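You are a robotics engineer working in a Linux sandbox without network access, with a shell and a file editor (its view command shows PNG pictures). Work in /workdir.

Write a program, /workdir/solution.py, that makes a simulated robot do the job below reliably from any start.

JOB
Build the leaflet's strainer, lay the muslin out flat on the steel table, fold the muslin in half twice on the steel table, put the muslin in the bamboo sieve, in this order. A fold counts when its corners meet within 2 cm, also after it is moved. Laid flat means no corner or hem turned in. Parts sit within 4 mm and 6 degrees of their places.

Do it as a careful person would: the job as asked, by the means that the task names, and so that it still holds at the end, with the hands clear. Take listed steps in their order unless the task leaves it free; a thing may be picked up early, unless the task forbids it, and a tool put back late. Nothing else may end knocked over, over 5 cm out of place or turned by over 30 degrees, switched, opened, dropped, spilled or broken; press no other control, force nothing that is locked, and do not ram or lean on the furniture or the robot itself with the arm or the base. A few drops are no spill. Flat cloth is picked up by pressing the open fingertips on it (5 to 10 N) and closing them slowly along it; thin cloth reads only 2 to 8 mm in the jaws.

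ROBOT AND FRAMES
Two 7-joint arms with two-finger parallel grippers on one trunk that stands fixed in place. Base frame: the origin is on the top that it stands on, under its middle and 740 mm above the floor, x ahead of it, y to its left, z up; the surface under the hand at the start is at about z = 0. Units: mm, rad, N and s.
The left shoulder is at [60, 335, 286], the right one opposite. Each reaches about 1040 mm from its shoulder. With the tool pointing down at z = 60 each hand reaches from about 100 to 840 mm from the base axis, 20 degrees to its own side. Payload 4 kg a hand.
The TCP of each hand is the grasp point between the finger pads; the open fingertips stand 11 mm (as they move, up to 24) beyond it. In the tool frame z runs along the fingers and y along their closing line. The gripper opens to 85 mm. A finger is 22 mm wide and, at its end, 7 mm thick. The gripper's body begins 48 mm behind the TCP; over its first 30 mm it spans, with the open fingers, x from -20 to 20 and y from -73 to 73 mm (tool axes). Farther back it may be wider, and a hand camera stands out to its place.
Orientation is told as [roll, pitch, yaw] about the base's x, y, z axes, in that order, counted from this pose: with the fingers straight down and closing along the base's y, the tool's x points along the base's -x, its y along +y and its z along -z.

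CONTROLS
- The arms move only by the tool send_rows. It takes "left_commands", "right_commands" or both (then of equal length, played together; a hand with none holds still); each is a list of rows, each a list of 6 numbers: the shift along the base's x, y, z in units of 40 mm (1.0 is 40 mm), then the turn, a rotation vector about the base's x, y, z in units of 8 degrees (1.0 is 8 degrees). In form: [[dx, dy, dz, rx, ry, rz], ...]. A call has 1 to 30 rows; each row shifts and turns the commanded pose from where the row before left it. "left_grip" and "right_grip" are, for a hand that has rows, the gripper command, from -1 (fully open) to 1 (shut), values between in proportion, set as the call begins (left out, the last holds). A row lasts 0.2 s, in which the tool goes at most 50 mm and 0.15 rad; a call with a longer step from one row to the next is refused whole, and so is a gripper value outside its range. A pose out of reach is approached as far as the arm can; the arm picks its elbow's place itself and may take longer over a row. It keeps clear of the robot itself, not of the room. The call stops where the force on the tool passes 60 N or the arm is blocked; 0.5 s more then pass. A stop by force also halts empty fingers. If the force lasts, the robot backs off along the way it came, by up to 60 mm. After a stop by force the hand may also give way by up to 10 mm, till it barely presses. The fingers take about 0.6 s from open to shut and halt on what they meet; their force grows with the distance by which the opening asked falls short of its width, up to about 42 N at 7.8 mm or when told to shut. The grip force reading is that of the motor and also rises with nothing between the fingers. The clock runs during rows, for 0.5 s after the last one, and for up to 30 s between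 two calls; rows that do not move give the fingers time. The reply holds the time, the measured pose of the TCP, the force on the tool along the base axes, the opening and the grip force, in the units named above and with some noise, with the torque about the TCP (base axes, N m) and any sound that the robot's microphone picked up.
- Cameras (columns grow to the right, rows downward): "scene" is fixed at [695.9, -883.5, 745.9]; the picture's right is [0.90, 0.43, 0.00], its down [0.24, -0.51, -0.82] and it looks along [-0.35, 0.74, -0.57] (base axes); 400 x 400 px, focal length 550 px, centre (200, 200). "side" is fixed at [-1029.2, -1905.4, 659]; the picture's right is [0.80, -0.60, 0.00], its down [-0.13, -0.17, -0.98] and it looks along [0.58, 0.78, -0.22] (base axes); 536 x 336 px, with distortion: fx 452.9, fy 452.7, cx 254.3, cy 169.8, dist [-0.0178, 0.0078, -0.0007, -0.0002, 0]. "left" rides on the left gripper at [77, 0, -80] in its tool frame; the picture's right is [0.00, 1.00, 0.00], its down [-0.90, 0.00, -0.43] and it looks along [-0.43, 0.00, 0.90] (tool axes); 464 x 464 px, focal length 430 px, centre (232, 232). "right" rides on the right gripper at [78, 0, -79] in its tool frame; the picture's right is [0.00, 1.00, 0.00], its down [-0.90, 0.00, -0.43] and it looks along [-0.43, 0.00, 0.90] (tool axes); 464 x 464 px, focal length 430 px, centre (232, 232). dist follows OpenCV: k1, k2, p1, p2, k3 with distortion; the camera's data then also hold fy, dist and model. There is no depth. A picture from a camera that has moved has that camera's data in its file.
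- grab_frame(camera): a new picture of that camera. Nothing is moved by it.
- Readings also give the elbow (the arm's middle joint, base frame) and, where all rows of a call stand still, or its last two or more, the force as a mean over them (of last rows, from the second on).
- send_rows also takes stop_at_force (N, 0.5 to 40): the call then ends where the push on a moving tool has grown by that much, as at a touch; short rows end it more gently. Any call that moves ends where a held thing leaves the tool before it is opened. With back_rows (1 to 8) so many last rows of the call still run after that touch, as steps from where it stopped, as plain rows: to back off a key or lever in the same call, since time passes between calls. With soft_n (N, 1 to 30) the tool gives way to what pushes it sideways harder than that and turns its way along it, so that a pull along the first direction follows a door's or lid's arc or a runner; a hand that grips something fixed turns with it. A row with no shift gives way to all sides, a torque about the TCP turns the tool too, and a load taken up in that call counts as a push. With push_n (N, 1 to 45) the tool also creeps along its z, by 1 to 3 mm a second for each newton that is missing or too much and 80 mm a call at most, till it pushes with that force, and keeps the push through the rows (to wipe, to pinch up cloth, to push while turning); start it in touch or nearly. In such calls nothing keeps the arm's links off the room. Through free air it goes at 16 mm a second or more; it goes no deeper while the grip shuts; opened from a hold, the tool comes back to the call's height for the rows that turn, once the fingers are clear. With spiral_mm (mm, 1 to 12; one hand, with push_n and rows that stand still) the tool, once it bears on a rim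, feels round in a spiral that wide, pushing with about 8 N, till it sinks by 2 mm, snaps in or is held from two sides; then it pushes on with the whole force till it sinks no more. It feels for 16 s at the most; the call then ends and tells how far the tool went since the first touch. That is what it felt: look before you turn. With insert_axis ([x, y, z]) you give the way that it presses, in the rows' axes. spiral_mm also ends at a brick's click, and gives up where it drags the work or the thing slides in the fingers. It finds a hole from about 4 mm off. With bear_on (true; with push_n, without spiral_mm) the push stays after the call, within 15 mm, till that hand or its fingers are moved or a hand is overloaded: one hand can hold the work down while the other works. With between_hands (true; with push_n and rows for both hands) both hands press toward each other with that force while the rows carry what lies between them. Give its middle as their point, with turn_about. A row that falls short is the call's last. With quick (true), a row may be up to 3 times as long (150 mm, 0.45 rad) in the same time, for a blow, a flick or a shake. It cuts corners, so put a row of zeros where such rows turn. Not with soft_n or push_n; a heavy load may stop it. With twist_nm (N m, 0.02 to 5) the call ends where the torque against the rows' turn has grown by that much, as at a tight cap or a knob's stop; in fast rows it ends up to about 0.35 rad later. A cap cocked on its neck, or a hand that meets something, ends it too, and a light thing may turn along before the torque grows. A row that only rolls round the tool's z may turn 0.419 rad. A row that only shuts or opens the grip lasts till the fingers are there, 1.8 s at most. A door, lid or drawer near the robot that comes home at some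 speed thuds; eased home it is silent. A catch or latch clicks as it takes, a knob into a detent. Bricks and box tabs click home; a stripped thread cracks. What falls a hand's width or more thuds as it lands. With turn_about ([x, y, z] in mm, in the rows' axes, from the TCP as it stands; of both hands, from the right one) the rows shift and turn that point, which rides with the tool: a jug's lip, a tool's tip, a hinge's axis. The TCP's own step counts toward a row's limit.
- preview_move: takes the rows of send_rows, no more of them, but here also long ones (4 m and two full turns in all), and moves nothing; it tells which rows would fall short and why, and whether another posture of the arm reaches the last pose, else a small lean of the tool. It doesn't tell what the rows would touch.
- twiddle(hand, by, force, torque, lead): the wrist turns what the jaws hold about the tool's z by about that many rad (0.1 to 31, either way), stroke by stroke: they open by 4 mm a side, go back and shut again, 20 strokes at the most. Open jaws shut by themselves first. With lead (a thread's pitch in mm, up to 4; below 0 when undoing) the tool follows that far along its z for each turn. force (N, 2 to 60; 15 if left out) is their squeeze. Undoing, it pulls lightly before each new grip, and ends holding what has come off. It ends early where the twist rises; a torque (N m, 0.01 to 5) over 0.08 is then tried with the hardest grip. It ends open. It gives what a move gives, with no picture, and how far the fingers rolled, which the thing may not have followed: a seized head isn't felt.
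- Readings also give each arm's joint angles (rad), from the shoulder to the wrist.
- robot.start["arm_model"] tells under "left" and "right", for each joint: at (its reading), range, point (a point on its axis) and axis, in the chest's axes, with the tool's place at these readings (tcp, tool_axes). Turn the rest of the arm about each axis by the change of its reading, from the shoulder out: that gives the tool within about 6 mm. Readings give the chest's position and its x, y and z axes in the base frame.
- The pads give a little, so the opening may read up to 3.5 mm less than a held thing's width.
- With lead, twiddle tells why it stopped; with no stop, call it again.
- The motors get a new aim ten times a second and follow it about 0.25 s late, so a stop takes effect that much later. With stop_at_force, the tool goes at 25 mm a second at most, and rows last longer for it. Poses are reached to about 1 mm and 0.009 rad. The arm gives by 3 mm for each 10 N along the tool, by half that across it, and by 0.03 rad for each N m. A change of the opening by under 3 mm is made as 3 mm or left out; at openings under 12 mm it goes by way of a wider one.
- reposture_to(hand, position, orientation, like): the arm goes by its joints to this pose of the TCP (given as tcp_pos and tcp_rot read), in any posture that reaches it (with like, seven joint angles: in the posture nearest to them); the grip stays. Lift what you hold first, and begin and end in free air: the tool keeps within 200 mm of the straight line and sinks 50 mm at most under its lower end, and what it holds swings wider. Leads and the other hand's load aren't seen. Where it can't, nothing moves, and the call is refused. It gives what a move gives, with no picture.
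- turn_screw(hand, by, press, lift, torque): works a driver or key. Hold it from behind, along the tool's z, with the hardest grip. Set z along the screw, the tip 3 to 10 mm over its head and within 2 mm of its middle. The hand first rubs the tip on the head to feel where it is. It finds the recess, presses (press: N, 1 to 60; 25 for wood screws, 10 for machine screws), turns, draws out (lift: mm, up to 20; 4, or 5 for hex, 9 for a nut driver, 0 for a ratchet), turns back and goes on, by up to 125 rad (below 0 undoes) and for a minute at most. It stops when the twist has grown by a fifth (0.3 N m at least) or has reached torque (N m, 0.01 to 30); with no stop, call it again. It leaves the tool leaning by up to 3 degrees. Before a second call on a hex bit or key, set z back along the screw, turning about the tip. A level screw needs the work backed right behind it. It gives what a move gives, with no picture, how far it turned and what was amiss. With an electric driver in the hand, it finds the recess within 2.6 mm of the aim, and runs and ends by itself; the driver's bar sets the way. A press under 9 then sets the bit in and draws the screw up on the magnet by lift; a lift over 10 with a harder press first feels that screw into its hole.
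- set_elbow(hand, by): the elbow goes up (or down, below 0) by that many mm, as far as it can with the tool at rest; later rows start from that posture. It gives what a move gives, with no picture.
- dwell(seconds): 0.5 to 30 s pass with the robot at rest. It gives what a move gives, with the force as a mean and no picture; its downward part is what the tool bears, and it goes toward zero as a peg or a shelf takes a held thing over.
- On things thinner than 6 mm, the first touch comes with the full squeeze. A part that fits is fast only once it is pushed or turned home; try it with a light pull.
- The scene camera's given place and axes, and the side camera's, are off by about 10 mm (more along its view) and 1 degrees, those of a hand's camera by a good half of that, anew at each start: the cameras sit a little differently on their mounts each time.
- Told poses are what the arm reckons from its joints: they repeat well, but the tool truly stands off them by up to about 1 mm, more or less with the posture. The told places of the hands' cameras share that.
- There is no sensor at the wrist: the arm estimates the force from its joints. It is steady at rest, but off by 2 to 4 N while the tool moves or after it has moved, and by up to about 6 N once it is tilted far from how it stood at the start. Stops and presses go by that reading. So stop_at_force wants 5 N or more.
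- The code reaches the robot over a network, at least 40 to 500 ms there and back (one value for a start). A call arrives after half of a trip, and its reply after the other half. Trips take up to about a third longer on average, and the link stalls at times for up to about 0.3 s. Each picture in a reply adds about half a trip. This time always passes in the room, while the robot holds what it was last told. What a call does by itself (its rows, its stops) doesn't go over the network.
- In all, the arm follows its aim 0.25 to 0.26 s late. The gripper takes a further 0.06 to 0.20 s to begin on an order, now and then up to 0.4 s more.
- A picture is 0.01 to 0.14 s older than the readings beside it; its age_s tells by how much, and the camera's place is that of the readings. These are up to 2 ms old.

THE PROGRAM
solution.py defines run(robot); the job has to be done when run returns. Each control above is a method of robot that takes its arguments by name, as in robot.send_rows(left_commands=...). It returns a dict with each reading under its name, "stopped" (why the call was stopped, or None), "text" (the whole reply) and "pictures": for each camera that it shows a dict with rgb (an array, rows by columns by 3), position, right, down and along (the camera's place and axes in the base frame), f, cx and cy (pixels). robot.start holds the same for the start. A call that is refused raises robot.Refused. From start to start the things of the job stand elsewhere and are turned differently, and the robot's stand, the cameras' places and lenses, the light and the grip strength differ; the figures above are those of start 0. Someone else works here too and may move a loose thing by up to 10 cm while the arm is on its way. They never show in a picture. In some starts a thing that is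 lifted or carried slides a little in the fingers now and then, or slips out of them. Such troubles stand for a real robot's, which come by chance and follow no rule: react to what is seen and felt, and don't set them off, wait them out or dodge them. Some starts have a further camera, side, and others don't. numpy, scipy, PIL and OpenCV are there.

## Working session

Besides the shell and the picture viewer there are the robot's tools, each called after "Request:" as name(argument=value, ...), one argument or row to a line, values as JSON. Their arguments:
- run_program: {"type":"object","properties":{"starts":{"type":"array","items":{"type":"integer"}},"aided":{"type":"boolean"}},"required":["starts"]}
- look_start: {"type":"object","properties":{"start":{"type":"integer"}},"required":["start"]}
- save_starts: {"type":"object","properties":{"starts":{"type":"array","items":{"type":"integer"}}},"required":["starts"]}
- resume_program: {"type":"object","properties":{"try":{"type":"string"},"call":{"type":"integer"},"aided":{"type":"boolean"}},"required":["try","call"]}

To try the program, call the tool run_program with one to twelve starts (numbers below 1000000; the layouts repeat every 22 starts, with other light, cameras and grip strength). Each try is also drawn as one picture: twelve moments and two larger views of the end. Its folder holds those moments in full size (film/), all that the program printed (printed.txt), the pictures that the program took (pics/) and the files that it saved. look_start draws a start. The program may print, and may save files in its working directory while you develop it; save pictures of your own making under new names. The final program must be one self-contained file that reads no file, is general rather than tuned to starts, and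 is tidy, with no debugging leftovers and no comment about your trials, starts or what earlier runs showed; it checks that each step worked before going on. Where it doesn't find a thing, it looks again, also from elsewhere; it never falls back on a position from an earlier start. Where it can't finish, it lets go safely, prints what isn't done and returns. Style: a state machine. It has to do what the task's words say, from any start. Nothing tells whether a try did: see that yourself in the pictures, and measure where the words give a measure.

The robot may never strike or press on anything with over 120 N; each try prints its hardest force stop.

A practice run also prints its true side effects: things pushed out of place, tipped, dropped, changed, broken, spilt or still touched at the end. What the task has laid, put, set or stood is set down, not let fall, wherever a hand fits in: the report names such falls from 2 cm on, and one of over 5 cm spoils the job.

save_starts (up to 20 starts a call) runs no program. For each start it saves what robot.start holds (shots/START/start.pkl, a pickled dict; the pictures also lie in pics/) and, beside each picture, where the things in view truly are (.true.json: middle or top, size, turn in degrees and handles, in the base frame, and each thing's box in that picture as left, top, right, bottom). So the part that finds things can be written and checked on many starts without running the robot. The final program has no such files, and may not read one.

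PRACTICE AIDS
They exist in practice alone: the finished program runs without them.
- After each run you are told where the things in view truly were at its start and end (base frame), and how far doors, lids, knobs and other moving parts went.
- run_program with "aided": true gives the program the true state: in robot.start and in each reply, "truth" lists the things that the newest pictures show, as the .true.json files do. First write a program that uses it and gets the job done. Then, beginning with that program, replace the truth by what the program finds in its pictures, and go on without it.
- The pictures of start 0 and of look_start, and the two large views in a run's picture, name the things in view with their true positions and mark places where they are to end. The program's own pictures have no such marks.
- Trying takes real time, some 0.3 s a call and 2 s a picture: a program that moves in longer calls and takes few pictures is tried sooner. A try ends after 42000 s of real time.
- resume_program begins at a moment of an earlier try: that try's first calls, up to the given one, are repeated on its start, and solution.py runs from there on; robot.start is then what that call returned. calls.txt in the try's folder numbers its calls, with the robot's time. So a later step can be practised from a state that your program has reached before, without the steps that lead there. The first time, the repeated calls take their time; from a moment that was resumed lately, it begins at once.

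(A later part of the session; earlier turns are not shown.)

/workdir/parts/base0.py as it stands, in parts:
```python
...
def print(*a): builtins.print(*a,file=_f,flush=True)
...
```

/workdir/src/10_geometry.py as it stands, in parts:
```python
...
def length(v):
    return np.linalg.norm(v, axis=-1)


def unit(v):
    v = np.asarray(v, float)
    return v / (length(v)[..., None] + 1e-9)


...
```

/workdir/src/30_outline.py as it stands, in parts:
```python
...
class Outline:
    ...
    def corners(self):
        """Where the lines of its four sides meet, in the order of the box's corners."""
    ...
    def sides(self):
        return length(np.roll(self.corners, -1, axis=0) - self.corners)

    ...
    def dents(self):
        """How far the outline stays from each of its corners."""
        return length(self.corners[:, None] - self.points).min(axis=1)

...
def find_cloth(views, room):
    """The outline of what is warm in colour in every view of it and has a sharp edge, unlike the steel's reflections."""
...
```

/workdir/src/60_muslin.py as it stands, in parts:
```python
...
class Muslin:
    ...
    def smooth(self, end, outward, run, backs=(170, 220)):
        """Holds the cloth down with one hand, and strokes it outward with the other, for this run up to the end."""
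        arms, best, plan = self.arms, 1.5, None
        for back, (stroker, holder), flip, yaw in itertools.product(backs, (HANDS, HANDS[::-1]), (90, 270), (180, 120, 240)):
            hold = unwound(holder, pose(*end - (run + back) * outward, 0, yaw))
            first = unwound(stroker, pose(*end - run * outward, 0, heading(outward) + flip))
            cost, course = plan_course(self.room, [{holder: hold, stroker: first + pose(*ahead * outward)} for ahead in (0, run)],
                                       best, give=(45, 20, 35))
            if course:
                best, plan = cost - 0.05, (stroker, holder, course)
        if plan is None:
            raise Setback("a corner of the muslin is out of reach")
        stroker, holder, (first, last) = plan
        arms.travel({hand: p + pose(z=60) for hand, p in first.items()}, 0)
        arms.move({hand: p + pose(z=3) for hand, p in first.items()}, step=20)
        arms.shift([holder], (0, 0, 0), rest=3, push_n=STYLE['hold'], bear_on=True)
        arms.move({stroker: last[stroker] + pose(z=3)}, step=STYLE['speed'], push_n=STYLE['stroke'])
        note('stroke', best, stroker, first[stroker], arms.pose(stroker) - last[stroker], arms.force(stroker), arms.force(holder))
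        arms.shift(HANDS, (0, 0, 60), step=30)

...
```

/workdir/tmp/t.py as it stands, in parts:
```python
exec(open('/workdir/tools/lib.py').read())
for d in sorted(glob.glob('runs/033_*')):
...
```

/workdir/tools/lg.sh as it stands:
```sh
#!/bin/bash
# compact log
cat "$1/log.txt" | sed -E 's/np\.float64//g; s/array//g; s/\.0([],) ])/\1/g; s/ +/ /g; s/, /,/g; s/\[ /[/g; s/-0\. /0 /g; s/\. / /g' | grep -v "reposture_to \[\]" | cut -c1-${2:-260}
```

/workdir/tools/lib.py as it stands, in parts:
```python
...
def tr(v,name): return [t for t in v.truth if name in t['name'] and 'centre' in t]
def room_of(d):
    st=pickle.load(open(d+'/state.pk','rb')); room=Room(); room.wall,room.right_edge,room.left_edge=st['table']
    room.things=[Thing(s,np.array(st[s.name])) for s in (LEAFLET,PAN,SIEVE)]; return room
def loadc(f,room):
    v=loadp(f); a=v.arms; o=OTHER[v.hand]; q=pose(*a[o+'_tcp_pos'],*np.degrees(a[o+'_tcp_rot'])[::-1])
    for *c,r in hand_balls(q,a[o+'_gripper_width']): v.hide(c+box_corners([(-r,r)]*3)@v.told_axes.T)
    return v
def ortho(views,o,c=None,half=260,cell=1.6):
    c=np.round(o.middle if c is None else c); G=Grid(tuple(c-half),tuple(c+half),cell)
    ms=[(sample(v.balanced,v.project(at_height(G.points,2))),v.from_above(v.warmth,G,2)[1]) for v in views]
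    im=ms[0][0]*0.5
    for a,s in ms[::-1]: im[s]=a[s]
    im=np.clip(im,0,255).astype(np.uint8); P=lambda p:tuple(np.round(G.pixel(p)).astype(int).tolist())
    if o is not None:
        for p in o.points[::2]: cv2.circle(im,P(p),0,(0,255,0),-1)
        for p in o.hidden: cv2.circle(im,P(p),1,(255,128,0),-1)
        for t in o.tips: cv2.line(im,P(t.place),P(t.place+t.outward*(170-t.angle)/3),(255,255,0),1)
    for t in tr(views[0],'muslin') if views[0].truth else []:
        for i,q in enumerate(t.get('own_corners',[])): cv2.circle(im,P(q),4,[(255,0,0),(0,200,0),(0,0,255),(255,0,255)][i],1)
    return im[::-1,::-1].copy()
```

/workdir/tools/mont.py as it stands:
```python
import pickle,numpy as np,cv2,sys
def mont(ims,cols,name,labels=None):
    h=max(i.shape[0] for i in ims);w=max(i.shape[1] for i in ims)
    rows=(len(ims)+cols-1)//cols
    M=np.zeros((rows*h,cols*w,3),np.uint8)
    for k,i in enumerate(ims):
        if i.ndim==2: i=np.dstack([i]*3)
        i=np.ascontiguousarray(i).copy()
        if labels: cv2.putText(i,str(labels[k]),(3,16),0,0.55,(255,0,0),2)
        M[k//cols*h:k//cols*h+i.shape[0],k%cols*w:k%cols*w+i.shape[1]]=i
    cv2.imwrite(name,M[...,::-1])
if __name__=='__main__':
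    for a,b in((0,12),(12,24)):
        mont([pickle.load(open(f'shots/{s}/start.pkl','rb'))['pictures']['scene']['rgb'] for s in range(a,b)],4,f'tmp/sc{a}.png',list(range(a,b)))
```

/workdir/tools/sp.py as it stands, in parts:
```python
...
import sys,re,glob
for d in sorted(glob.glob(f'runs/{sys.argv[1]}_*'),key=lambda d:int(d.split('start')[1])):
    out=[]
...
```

View /workdir/tmp/v.png

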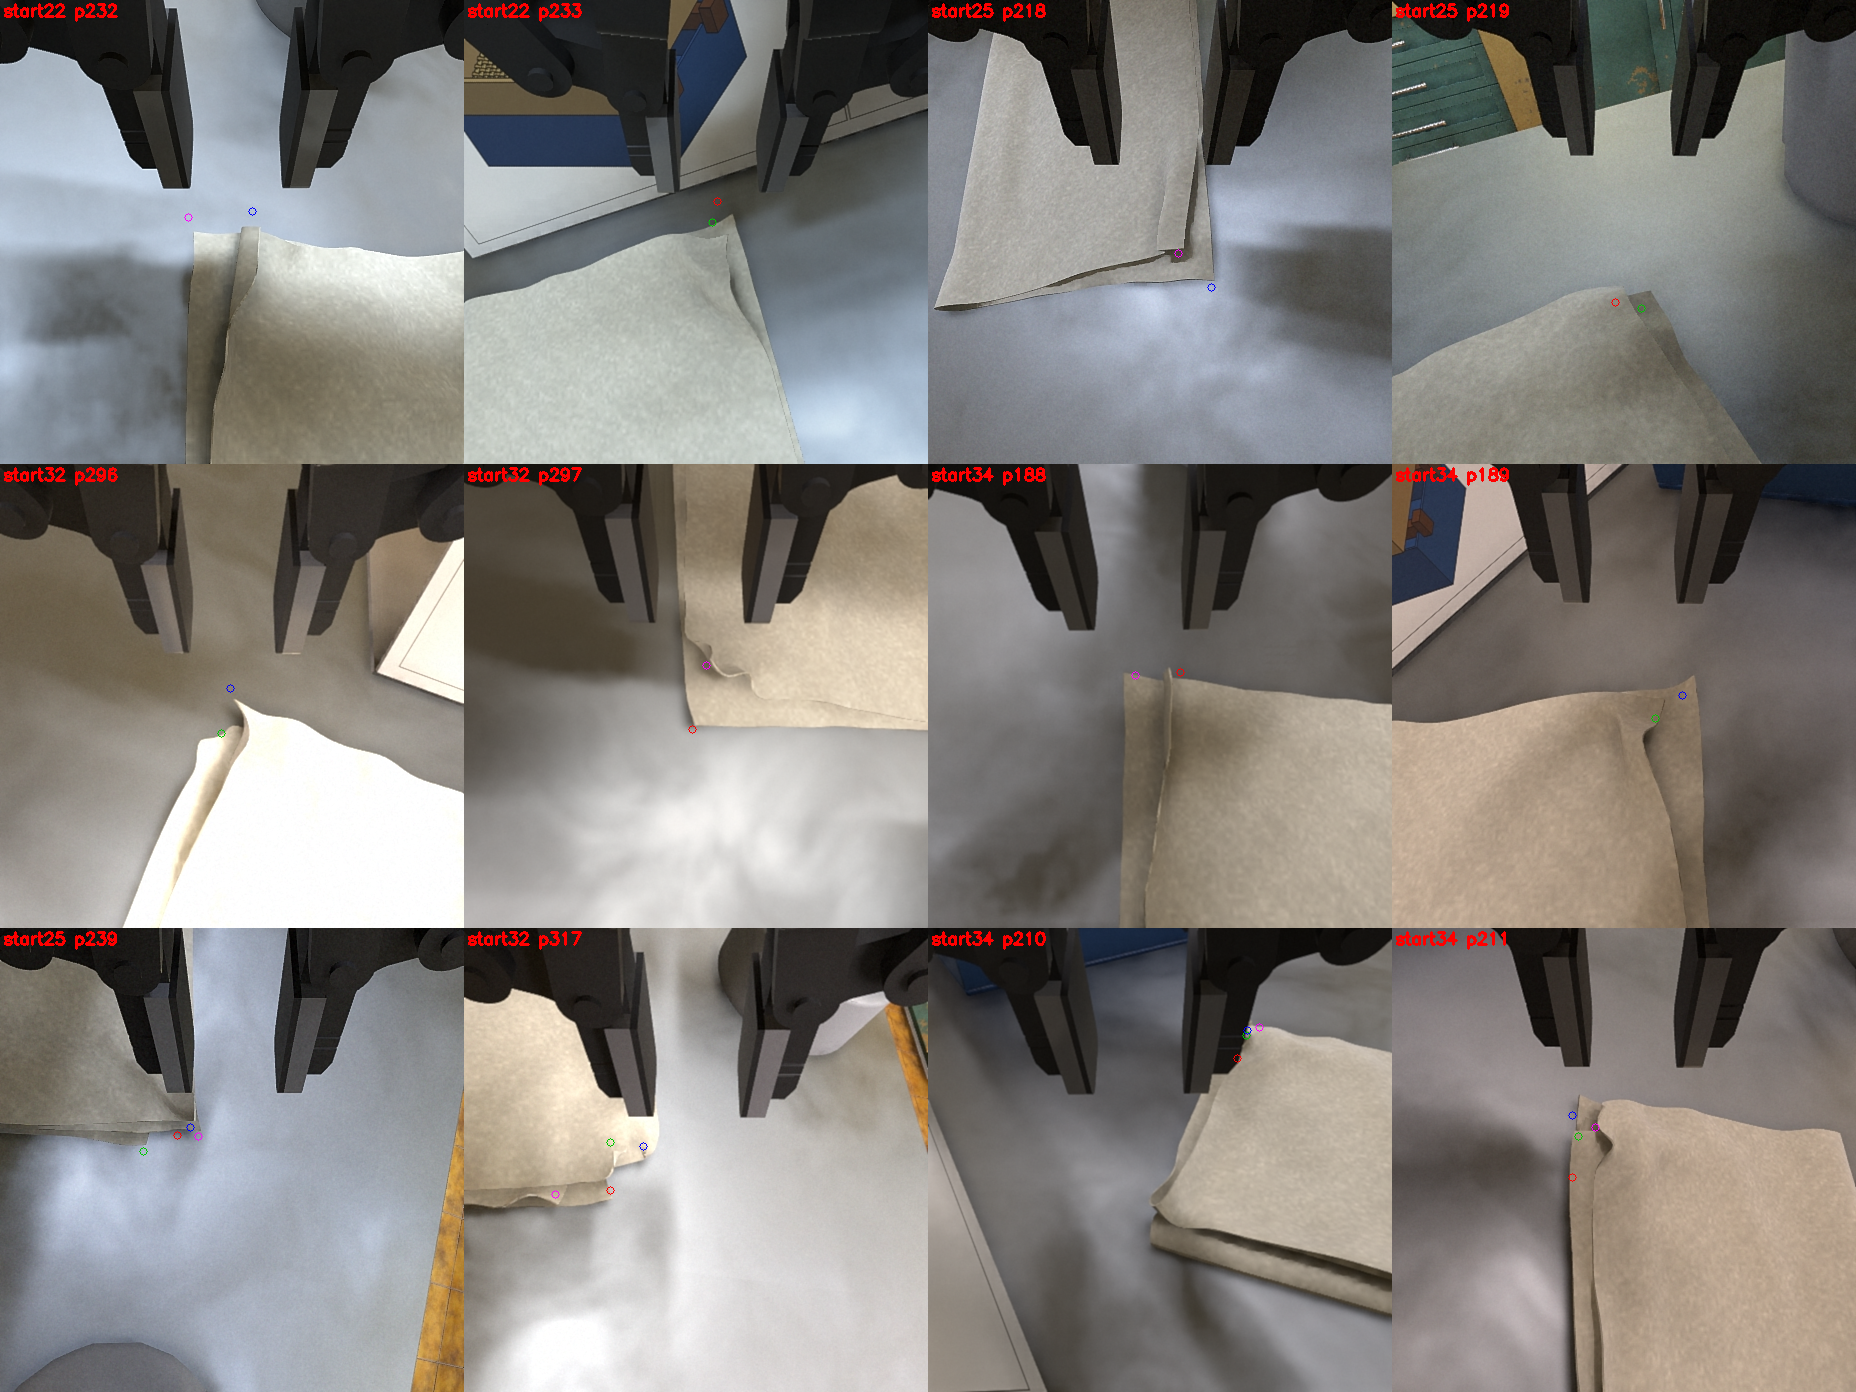

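```bash
cd /workdir; for d in $(grep -l HALVE runs/0*/log.txt); do d=$(dirname $d); echo $d; tools/lg.sh $d 900 | sed -E "s/ r[0-9]+\]/]/; s/ t[0-9]+\]/]/; s/\{'(right|left)': \(\[.*//; s/'//g" | grep -B1 -A6 HALVE | grep -v "pressed\|closed" | cut -c1-230; done
```

```text
runs/024_start14
[4] LOOK 2 48448 [321.5 158 ] [355.9 46.9] [([[298,-117,4],[513,107,4],[517,108,16],[305,-113,12]],16,0.5,[11,13,303,306,310,314])]
[4] HALVE 0.39 (([241.3,-69 ,0 ,45 ,0 ,0 ]),(158.04),(321.52)) ((left,right),(90,90)) {side: 16,opening: 50,open: 36,slack: 2,to: (330,60),yaw: 0} 
[8] pinched [3.5,3.2]
[10] held [([[312,-98,3],[492,109,5],[502,92,11],[321,-97,10]],27,0.44,[11,21,262,268,269,274])]
[12] hanging [([[202,-3,16],[222,34,4],[228,-7,21],[195,-12,25]],174,0.07,[15,27,34,44,45,57])]
[17] up [([[252,-7,8],[267,47,2],[272,-19,1],[257,-13,13]],25,0.27,[9,20,24,56,62,66])]
```

```bash
cd /workdir; cat > tools/strokes.py <<'E'
exec(open('/workdir/tools/lib.py').read())
import re
ims=[]
for d in sorted(glob.glob(f'runs/{sys.argv[1]}_*')):
    room=room_of(d); L=open(d+'/log.txt').read().split('FLAT')[0].split('\n'); files=sorted(glob.glob(d+'/p*.pkl'))
    def get(l):
        n=int(l[1:].split()[0]); k=int(l.split('LOOK ')[1].split()[0])
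        V=[loadc(f,room) for f in [f for f in files if int(f.split('/p')[-1][:-4])<=n][-k:]]
        return n,V,find_cloth(V,room),np.array(tr(V[-1],'muslin')[0]['own_corners'])
    idx=[i for i,l in enumerate(L) if ' LOOK ' in l]
    for i,j in zip(idx,idx[1:]):
        if not any(' stroke ' in l for l in L[i:j]): continue
        (n,V,o,T),(n2,V2,o2,T2)=get(L[i]),get(L[j]); out=[]
        for c in range(4):
            k=length(o.corners-T[c,:2]).argmin(); k2=length(o2.corners-T2[c,:2]).argmin()
            a,b=length(o.corners[k]-T[c,:2]),length(o2.corners[k2]-T2[c,:2])
            out.append(f"{a:3.0f}z{T[c,2]:<2.0f}d{o.dents[k]:<2.0f}>{b:3.0f}z{T2[c,2]:<2.0f}d{o2.dents[k2]:<2.0f}")
            if b>12:
                for VV,oo,cc,nn in ((V,o,o.corners[k],n),(V2,o2,o2.corners[k2],n2)):
                    im=ortho(VV,None,cc+25*unit(oo.middle-cc),60,0.8); cv2.putText(im,f"{d[-2:]}:{nn}",(2,12),0,0.45,(255,0,0),1); ims.append(im)
        print(d[-2:],n,' | '.join(out),o2.sides.round(),sum('out of reach' in l for l in L[i:j]))
mont(ims,12,'tmp/v.png')
E
python3 tools/strokes.py 034; tools/lg.sh runs/034_start31 200 | sed -n '/^\[146/,/^\[176/p' | grep stroke
```

```text
22 180  16z5 d18>  2z7 d3  |  32z8 d19> 11z16d10 |   5z1 d8 >  0z1 d3  |  13z1 d16>  3z1 d3  [312. 310. 304. 306.] 0
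24 145  11z6 d12> 57z6 d1  |  51z1 d29> 54z1 d10 |   3z1 d5 > 14z1 d16 |   5z17d5 > 36z11d36 [291. 227. 324. 356.] 0
24 210  47z12d49> 29z12d32 |  54z23d30> 67z13d34 |  15z18d2 >  9z14d1  |  45z17d3 > 21z22d3  [339. 255. 269. 297.] 1
24 267  13z17d3 >  5z3 d1  |  37z1 d3 >  2z2 d1  |   2z3 d3 >  1z9 d2  |  15z10d13>  2z5 d2  [307. 310. 306. 305.] 0
25 178   5z5 d7 > 10z10d9  |  36z34d6 >  8z8 d5  |   7z9 d6 >  8z2 d0  |  38z15d27>  2z12d5  [317. 308. 300. 306.] 1
26 168  43z1 d28> 14z1 d9  |  31z18d21> 14z17d11 |  20z14d12>  6z5 d2  |  30z1 d5 > 21z12d17 [313. 302. 305. 306.] 0
26 254  13z2 d4 > 16z8 d16 |  26z1 d16>  9z1 d12 |  11z9 d9 > 10z6 d10 |  39z20d6 > 37z16d1  [311. 312. 305. 249.] 0
26 299  25z25d5 >  1z3 d1  |  26z1 d1 > 30z10d18 |   7z1 d9 >  1z3 d3  |  23z14d20>  3z11d5  [304. 310. 315. 306.] 0
26 344  25z17d2 >  4z1 d1  |  26z1 d20> 31z2 d19 |   4z6 d5 >  4z6 d4  |  33z12d5 > 13z7 d10 [310. 298. 311. 312.] 0
27 164  11z10d14> 20z8 d23 |  27z17d17> 11z11d10 |  37z13d5 >  4z7 d2  |   4z1 d6 >  5z1 d5  [258. 330. 317. 276.] 2
29 173   9z5 d15> 12z4 d11 |  58z1 d41> 76z2 d49 |   7z1 d10>  5z1 d6  |   6z17d4 >  7z17d5  [299. 316. 315. 299.] 1
29 226  13z8 d16>  8z5 d9  |  66z1 d42> 71z2 d45 |   5z2 d6 >  5z1 d6  |  19z8 d16> 26z1 d22 [320. 310. 291. 310.] 0
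29 297   7z4 d8 > 50z2 d52 |  71z2 d44> 17z19d12 |   8z6 d4 >  6z15d2  |  39z1 d3 > 12z2 d1  [254. 295. 359. 277.] 1
29 334  11z2 d3 > 22z12d19 |  35z23d3 >  4z1 d3  |   6z1 d7 > 13z1 d6  |  41z1 d30> 16z1 d14 [308. 306. 312. 310.] 1
30 148   5z8 d4 >  6z6 d5  |  31z10d5 >  9z6 d11 |  32z1 d2 > 10z19d3  |  46z1 d23> 44z1 d24 [311. 308. 314. 310.] 0
30 192   3z1 d2 >  6z1 d6  |  15z1 d13>  4z1 d2  |  14z29d0 > 21z20d2  |  20z2 d2 > 15z2 d0  [311. 285. 308. 274.] 1
30 257   8z13d9 >  1z9 d4  |  15z15d15>  7z6 d1  |  13z11d4 >  1z7 d2  |  41z1 d19> 40z1 d20 [311. 306. 308. 298.] 0
30 312  25z12d1 >  6z7 d6  |  30z3 d4 >  2z6 d1  |   3z1 d5 >  9z1 d1  |  42z6 d23> 25z21d16 [302. 306. 307. 309.] 0
31 146  13z1 d10> 35z1 d15 |  34z5 d35> 19z6 d2  |   4z3 d4 > 40z4 d40 |  17z15d13> 18z15d15 [255. 262. 349. 257.] 0
31 226  17z2 d3 > 12z12d3  |  29z22d9 > 34z1 d19 |  23z7 d26> 14z10d22 |  11z1 d13> 10z1 d5  [303. 307. 307. 297.] 2
31 275  16z24d7 >  5z1 d6  |  33z13d21> 11z15d8  |   8z1 d8 >  2z1 d3  |  28z2 d4 > 34z15d20 [311. 311. 307. 308.] 1
31 319  43z1 d10> 26z1 d4  |  27z23d2 >  1z1 d4  |  14z23d4 >  7z10d8  |  51z1 d32> 50z1 d30 [321. 309. 275. 307.] 0
32 145  13z10d7 >  5z5 d1  |  34z13d37> 34z26d31 |   0z1 d3 >  4z1 d1  |   3z8 d3 >  2z6 d1  [324. 309. 278. 305.] 1
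32 201   8z3 d4 > 25z3 d16 |  22z20d24> 17z21d15 |  40z1 d11> 29z1 d4  |  22z3 d5 > 23z4 d3  [290. 273. 247. 316.] 1
32 249   7z12d7 >  6z8 d5  |  19z1 d15> 18z1 d11 |  17z14d1 >  8z6 d1  |  35z14d11>  4z1 d7  [303. 309. 316. 305.] 0
33 192  23z2 d5 >  8z10d9  |  12z15d12> 34z3 d25 |   9z1 d11>  6z1 d2  |  13z7 d6 >  4z8 d3  [301. 299. 302. 312.] 1
33 249  18z2 d4 > 19z1 d1  |  29z2 d5 > 20z16d19 |  15z1 d13> 15z1 d10 |  28z11d20> 24z14d17 [316. 311. 305. 257.] 1
33 292  14z7 d1 > 23z7 d13 |  32z24d6 > 38z10d12 |  22z2 d1 > 28z16d19 |  25z1 d16> 21z1 d14 [318. 263. 278. 318.] 0
34 143   6z4 d5 >  2z3 d1  |  25z7 d1 >  8z8 d11 |  18z13d0 >  6z6 d5  |   6z1 d9 >  3z1 d2  [307. 309. 311. 311.] 0
[150 t328 r531] stroke 0.05 left [392.8 192.8 24 85.6 0 0 ] [-0.2 0.2 5.3 0 0.2 0.3] [2.7 1.3 1.3] [12.9 -4.6 22.8]
[155 t340 r558] stroke 0 left [477.8 101.5 24.7 185.4 0 6 ] [-0.2 -3.7 0.4 0.1 0.3 0.4] [-0.2 -3.5 6.9] [-1 0.8 19.4]
[160 t352 r586] stroke -0.05 left [272.9 -62.2 24 88.1 0 0 ] [-0.1 -0.4 0 0 -0.1 0 ] [2.4 -1.8 4 ] [-2.7 -4.2 19.4]
[165 t366 r604] stroke 0.05 right [217.5 -8.1 24 358.1 0 0 ] [0.2 2.2 -0.1 0 -0.1 0.4] [1.2 3.3 3.4] [0.7 0.7 20.6]
```

View /workdir/tmp/v.png

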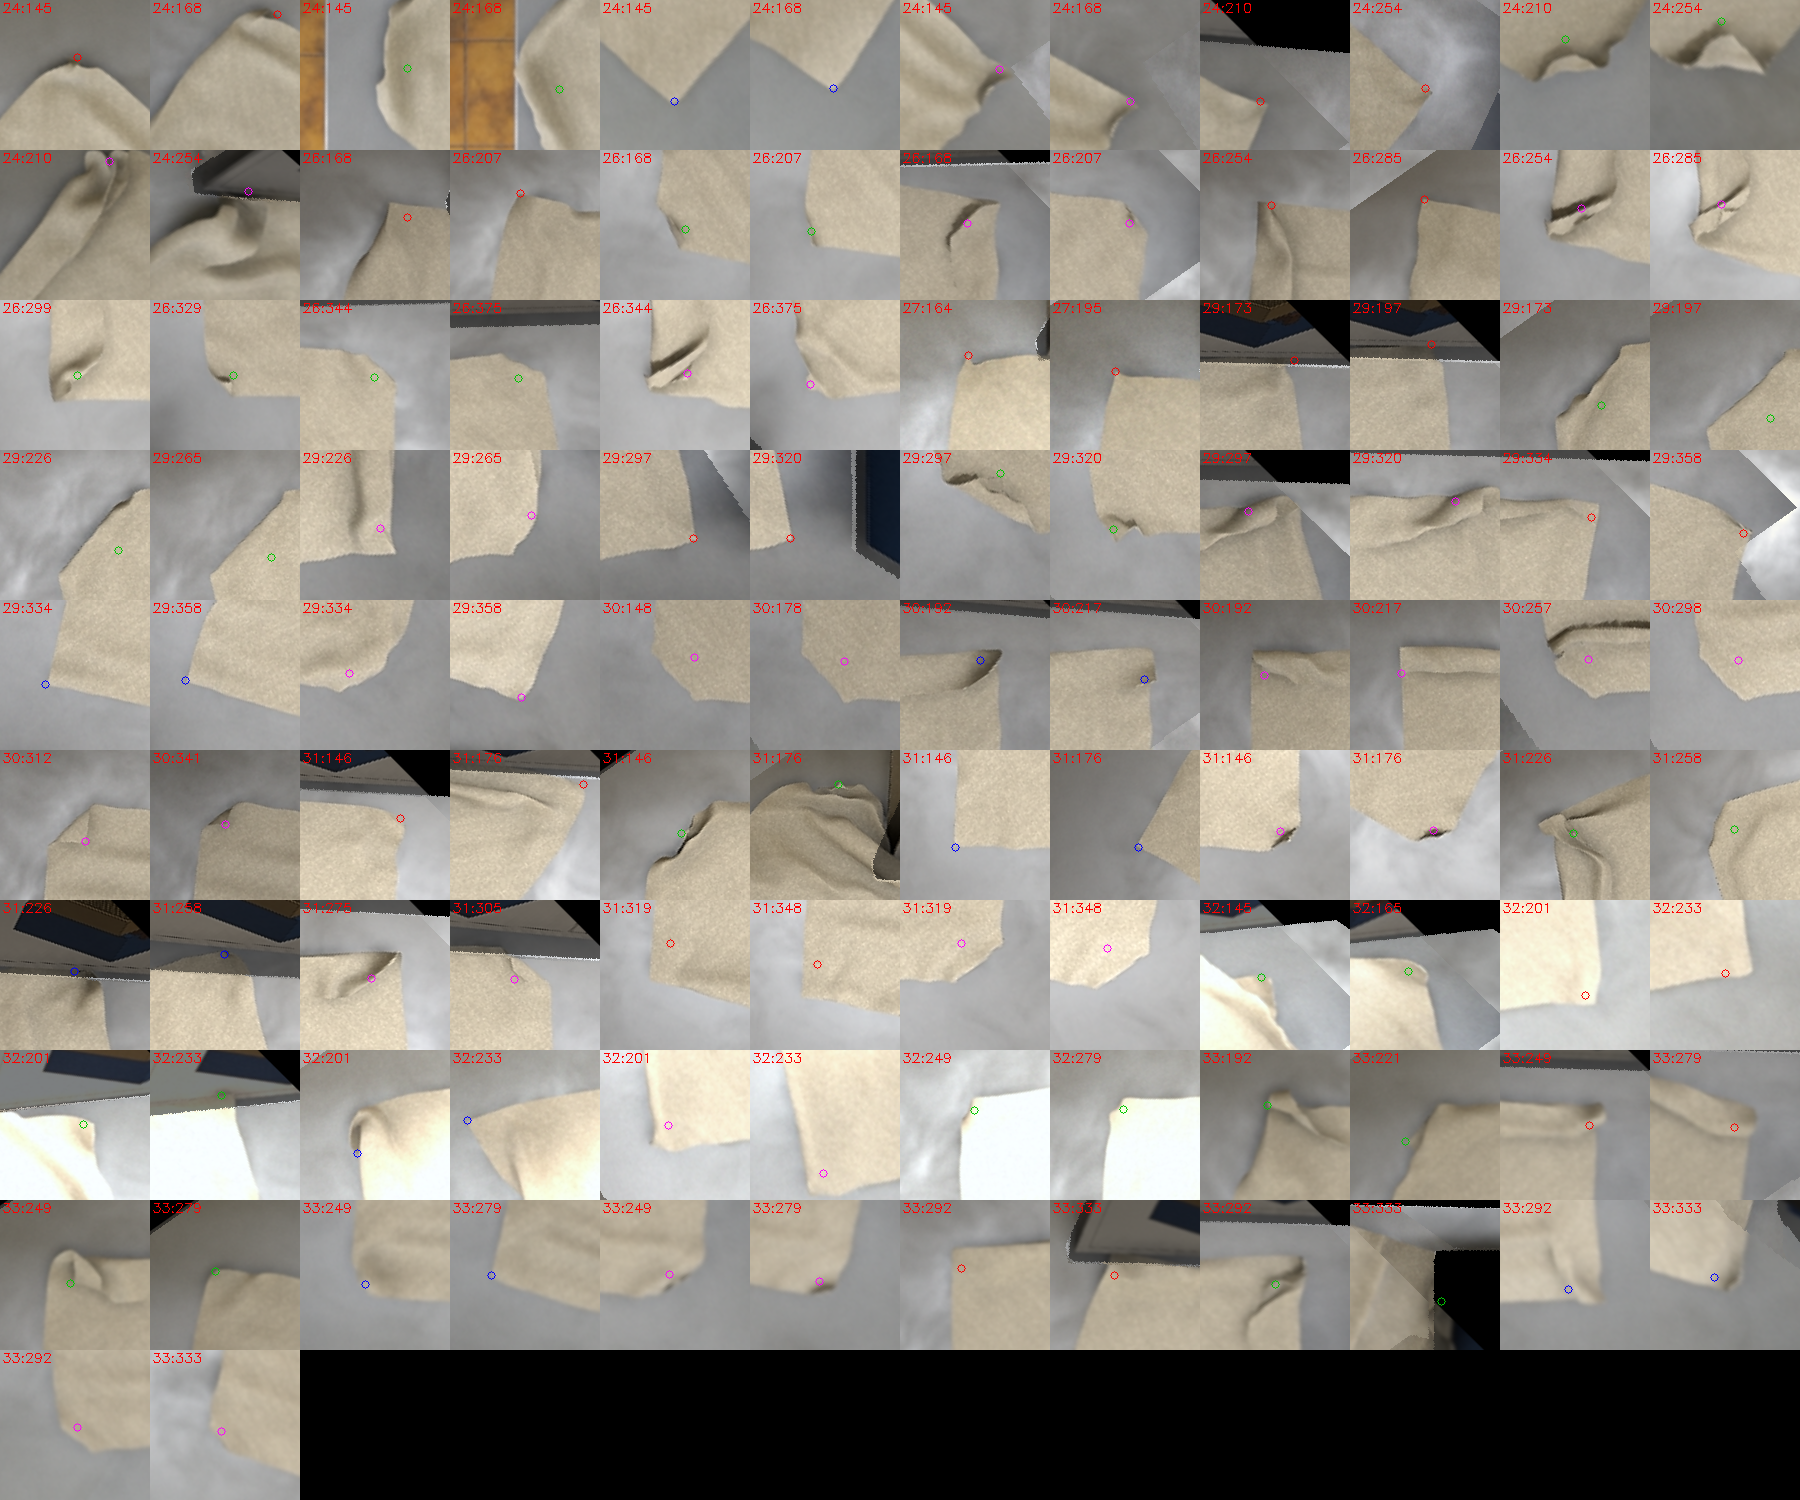

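```bash
cd /workdir; ls; ls src tools tmp | head -150; wc -l src/*
```

```text
log.txt
parts
pics
runs
shots
solution.py
src
start0
tmp
tools
src:
10_geometry.py
20_vision.py
30_outline.py
40_motion.py
50_strainer.py
60_muslin.py
shim.py
x_build.py

tmp:
40_old.py
60_old.py
60_old2.py
60_old3.py
l.txt
o1.txt
o2.txt
r.py
r_fold.py
r_full.py
s.py
sc0.png
sc12.png
st.py
t.py
v.png
v2.png

tools:
col.py
fake.py
fo.sh
grip.py
lg.sh
lib.py
looks.py
mk.sh
mont.py
moved.py
pk.py
slips.py
sp.py
st.py
strokes.py
summ.py
t2.py
t3.py
t_plan.py
t_rigid.py
zoom.py
  103 src/10_geometry.py
  307 src/20_vision.py
  129 src/30_outline.py
  303 src/40_motion.py
  293 src/50_strainer.py
  388 src/60_muslin.py
   27 src/shim.py
   15 src/x_build.py
 1565 total
```

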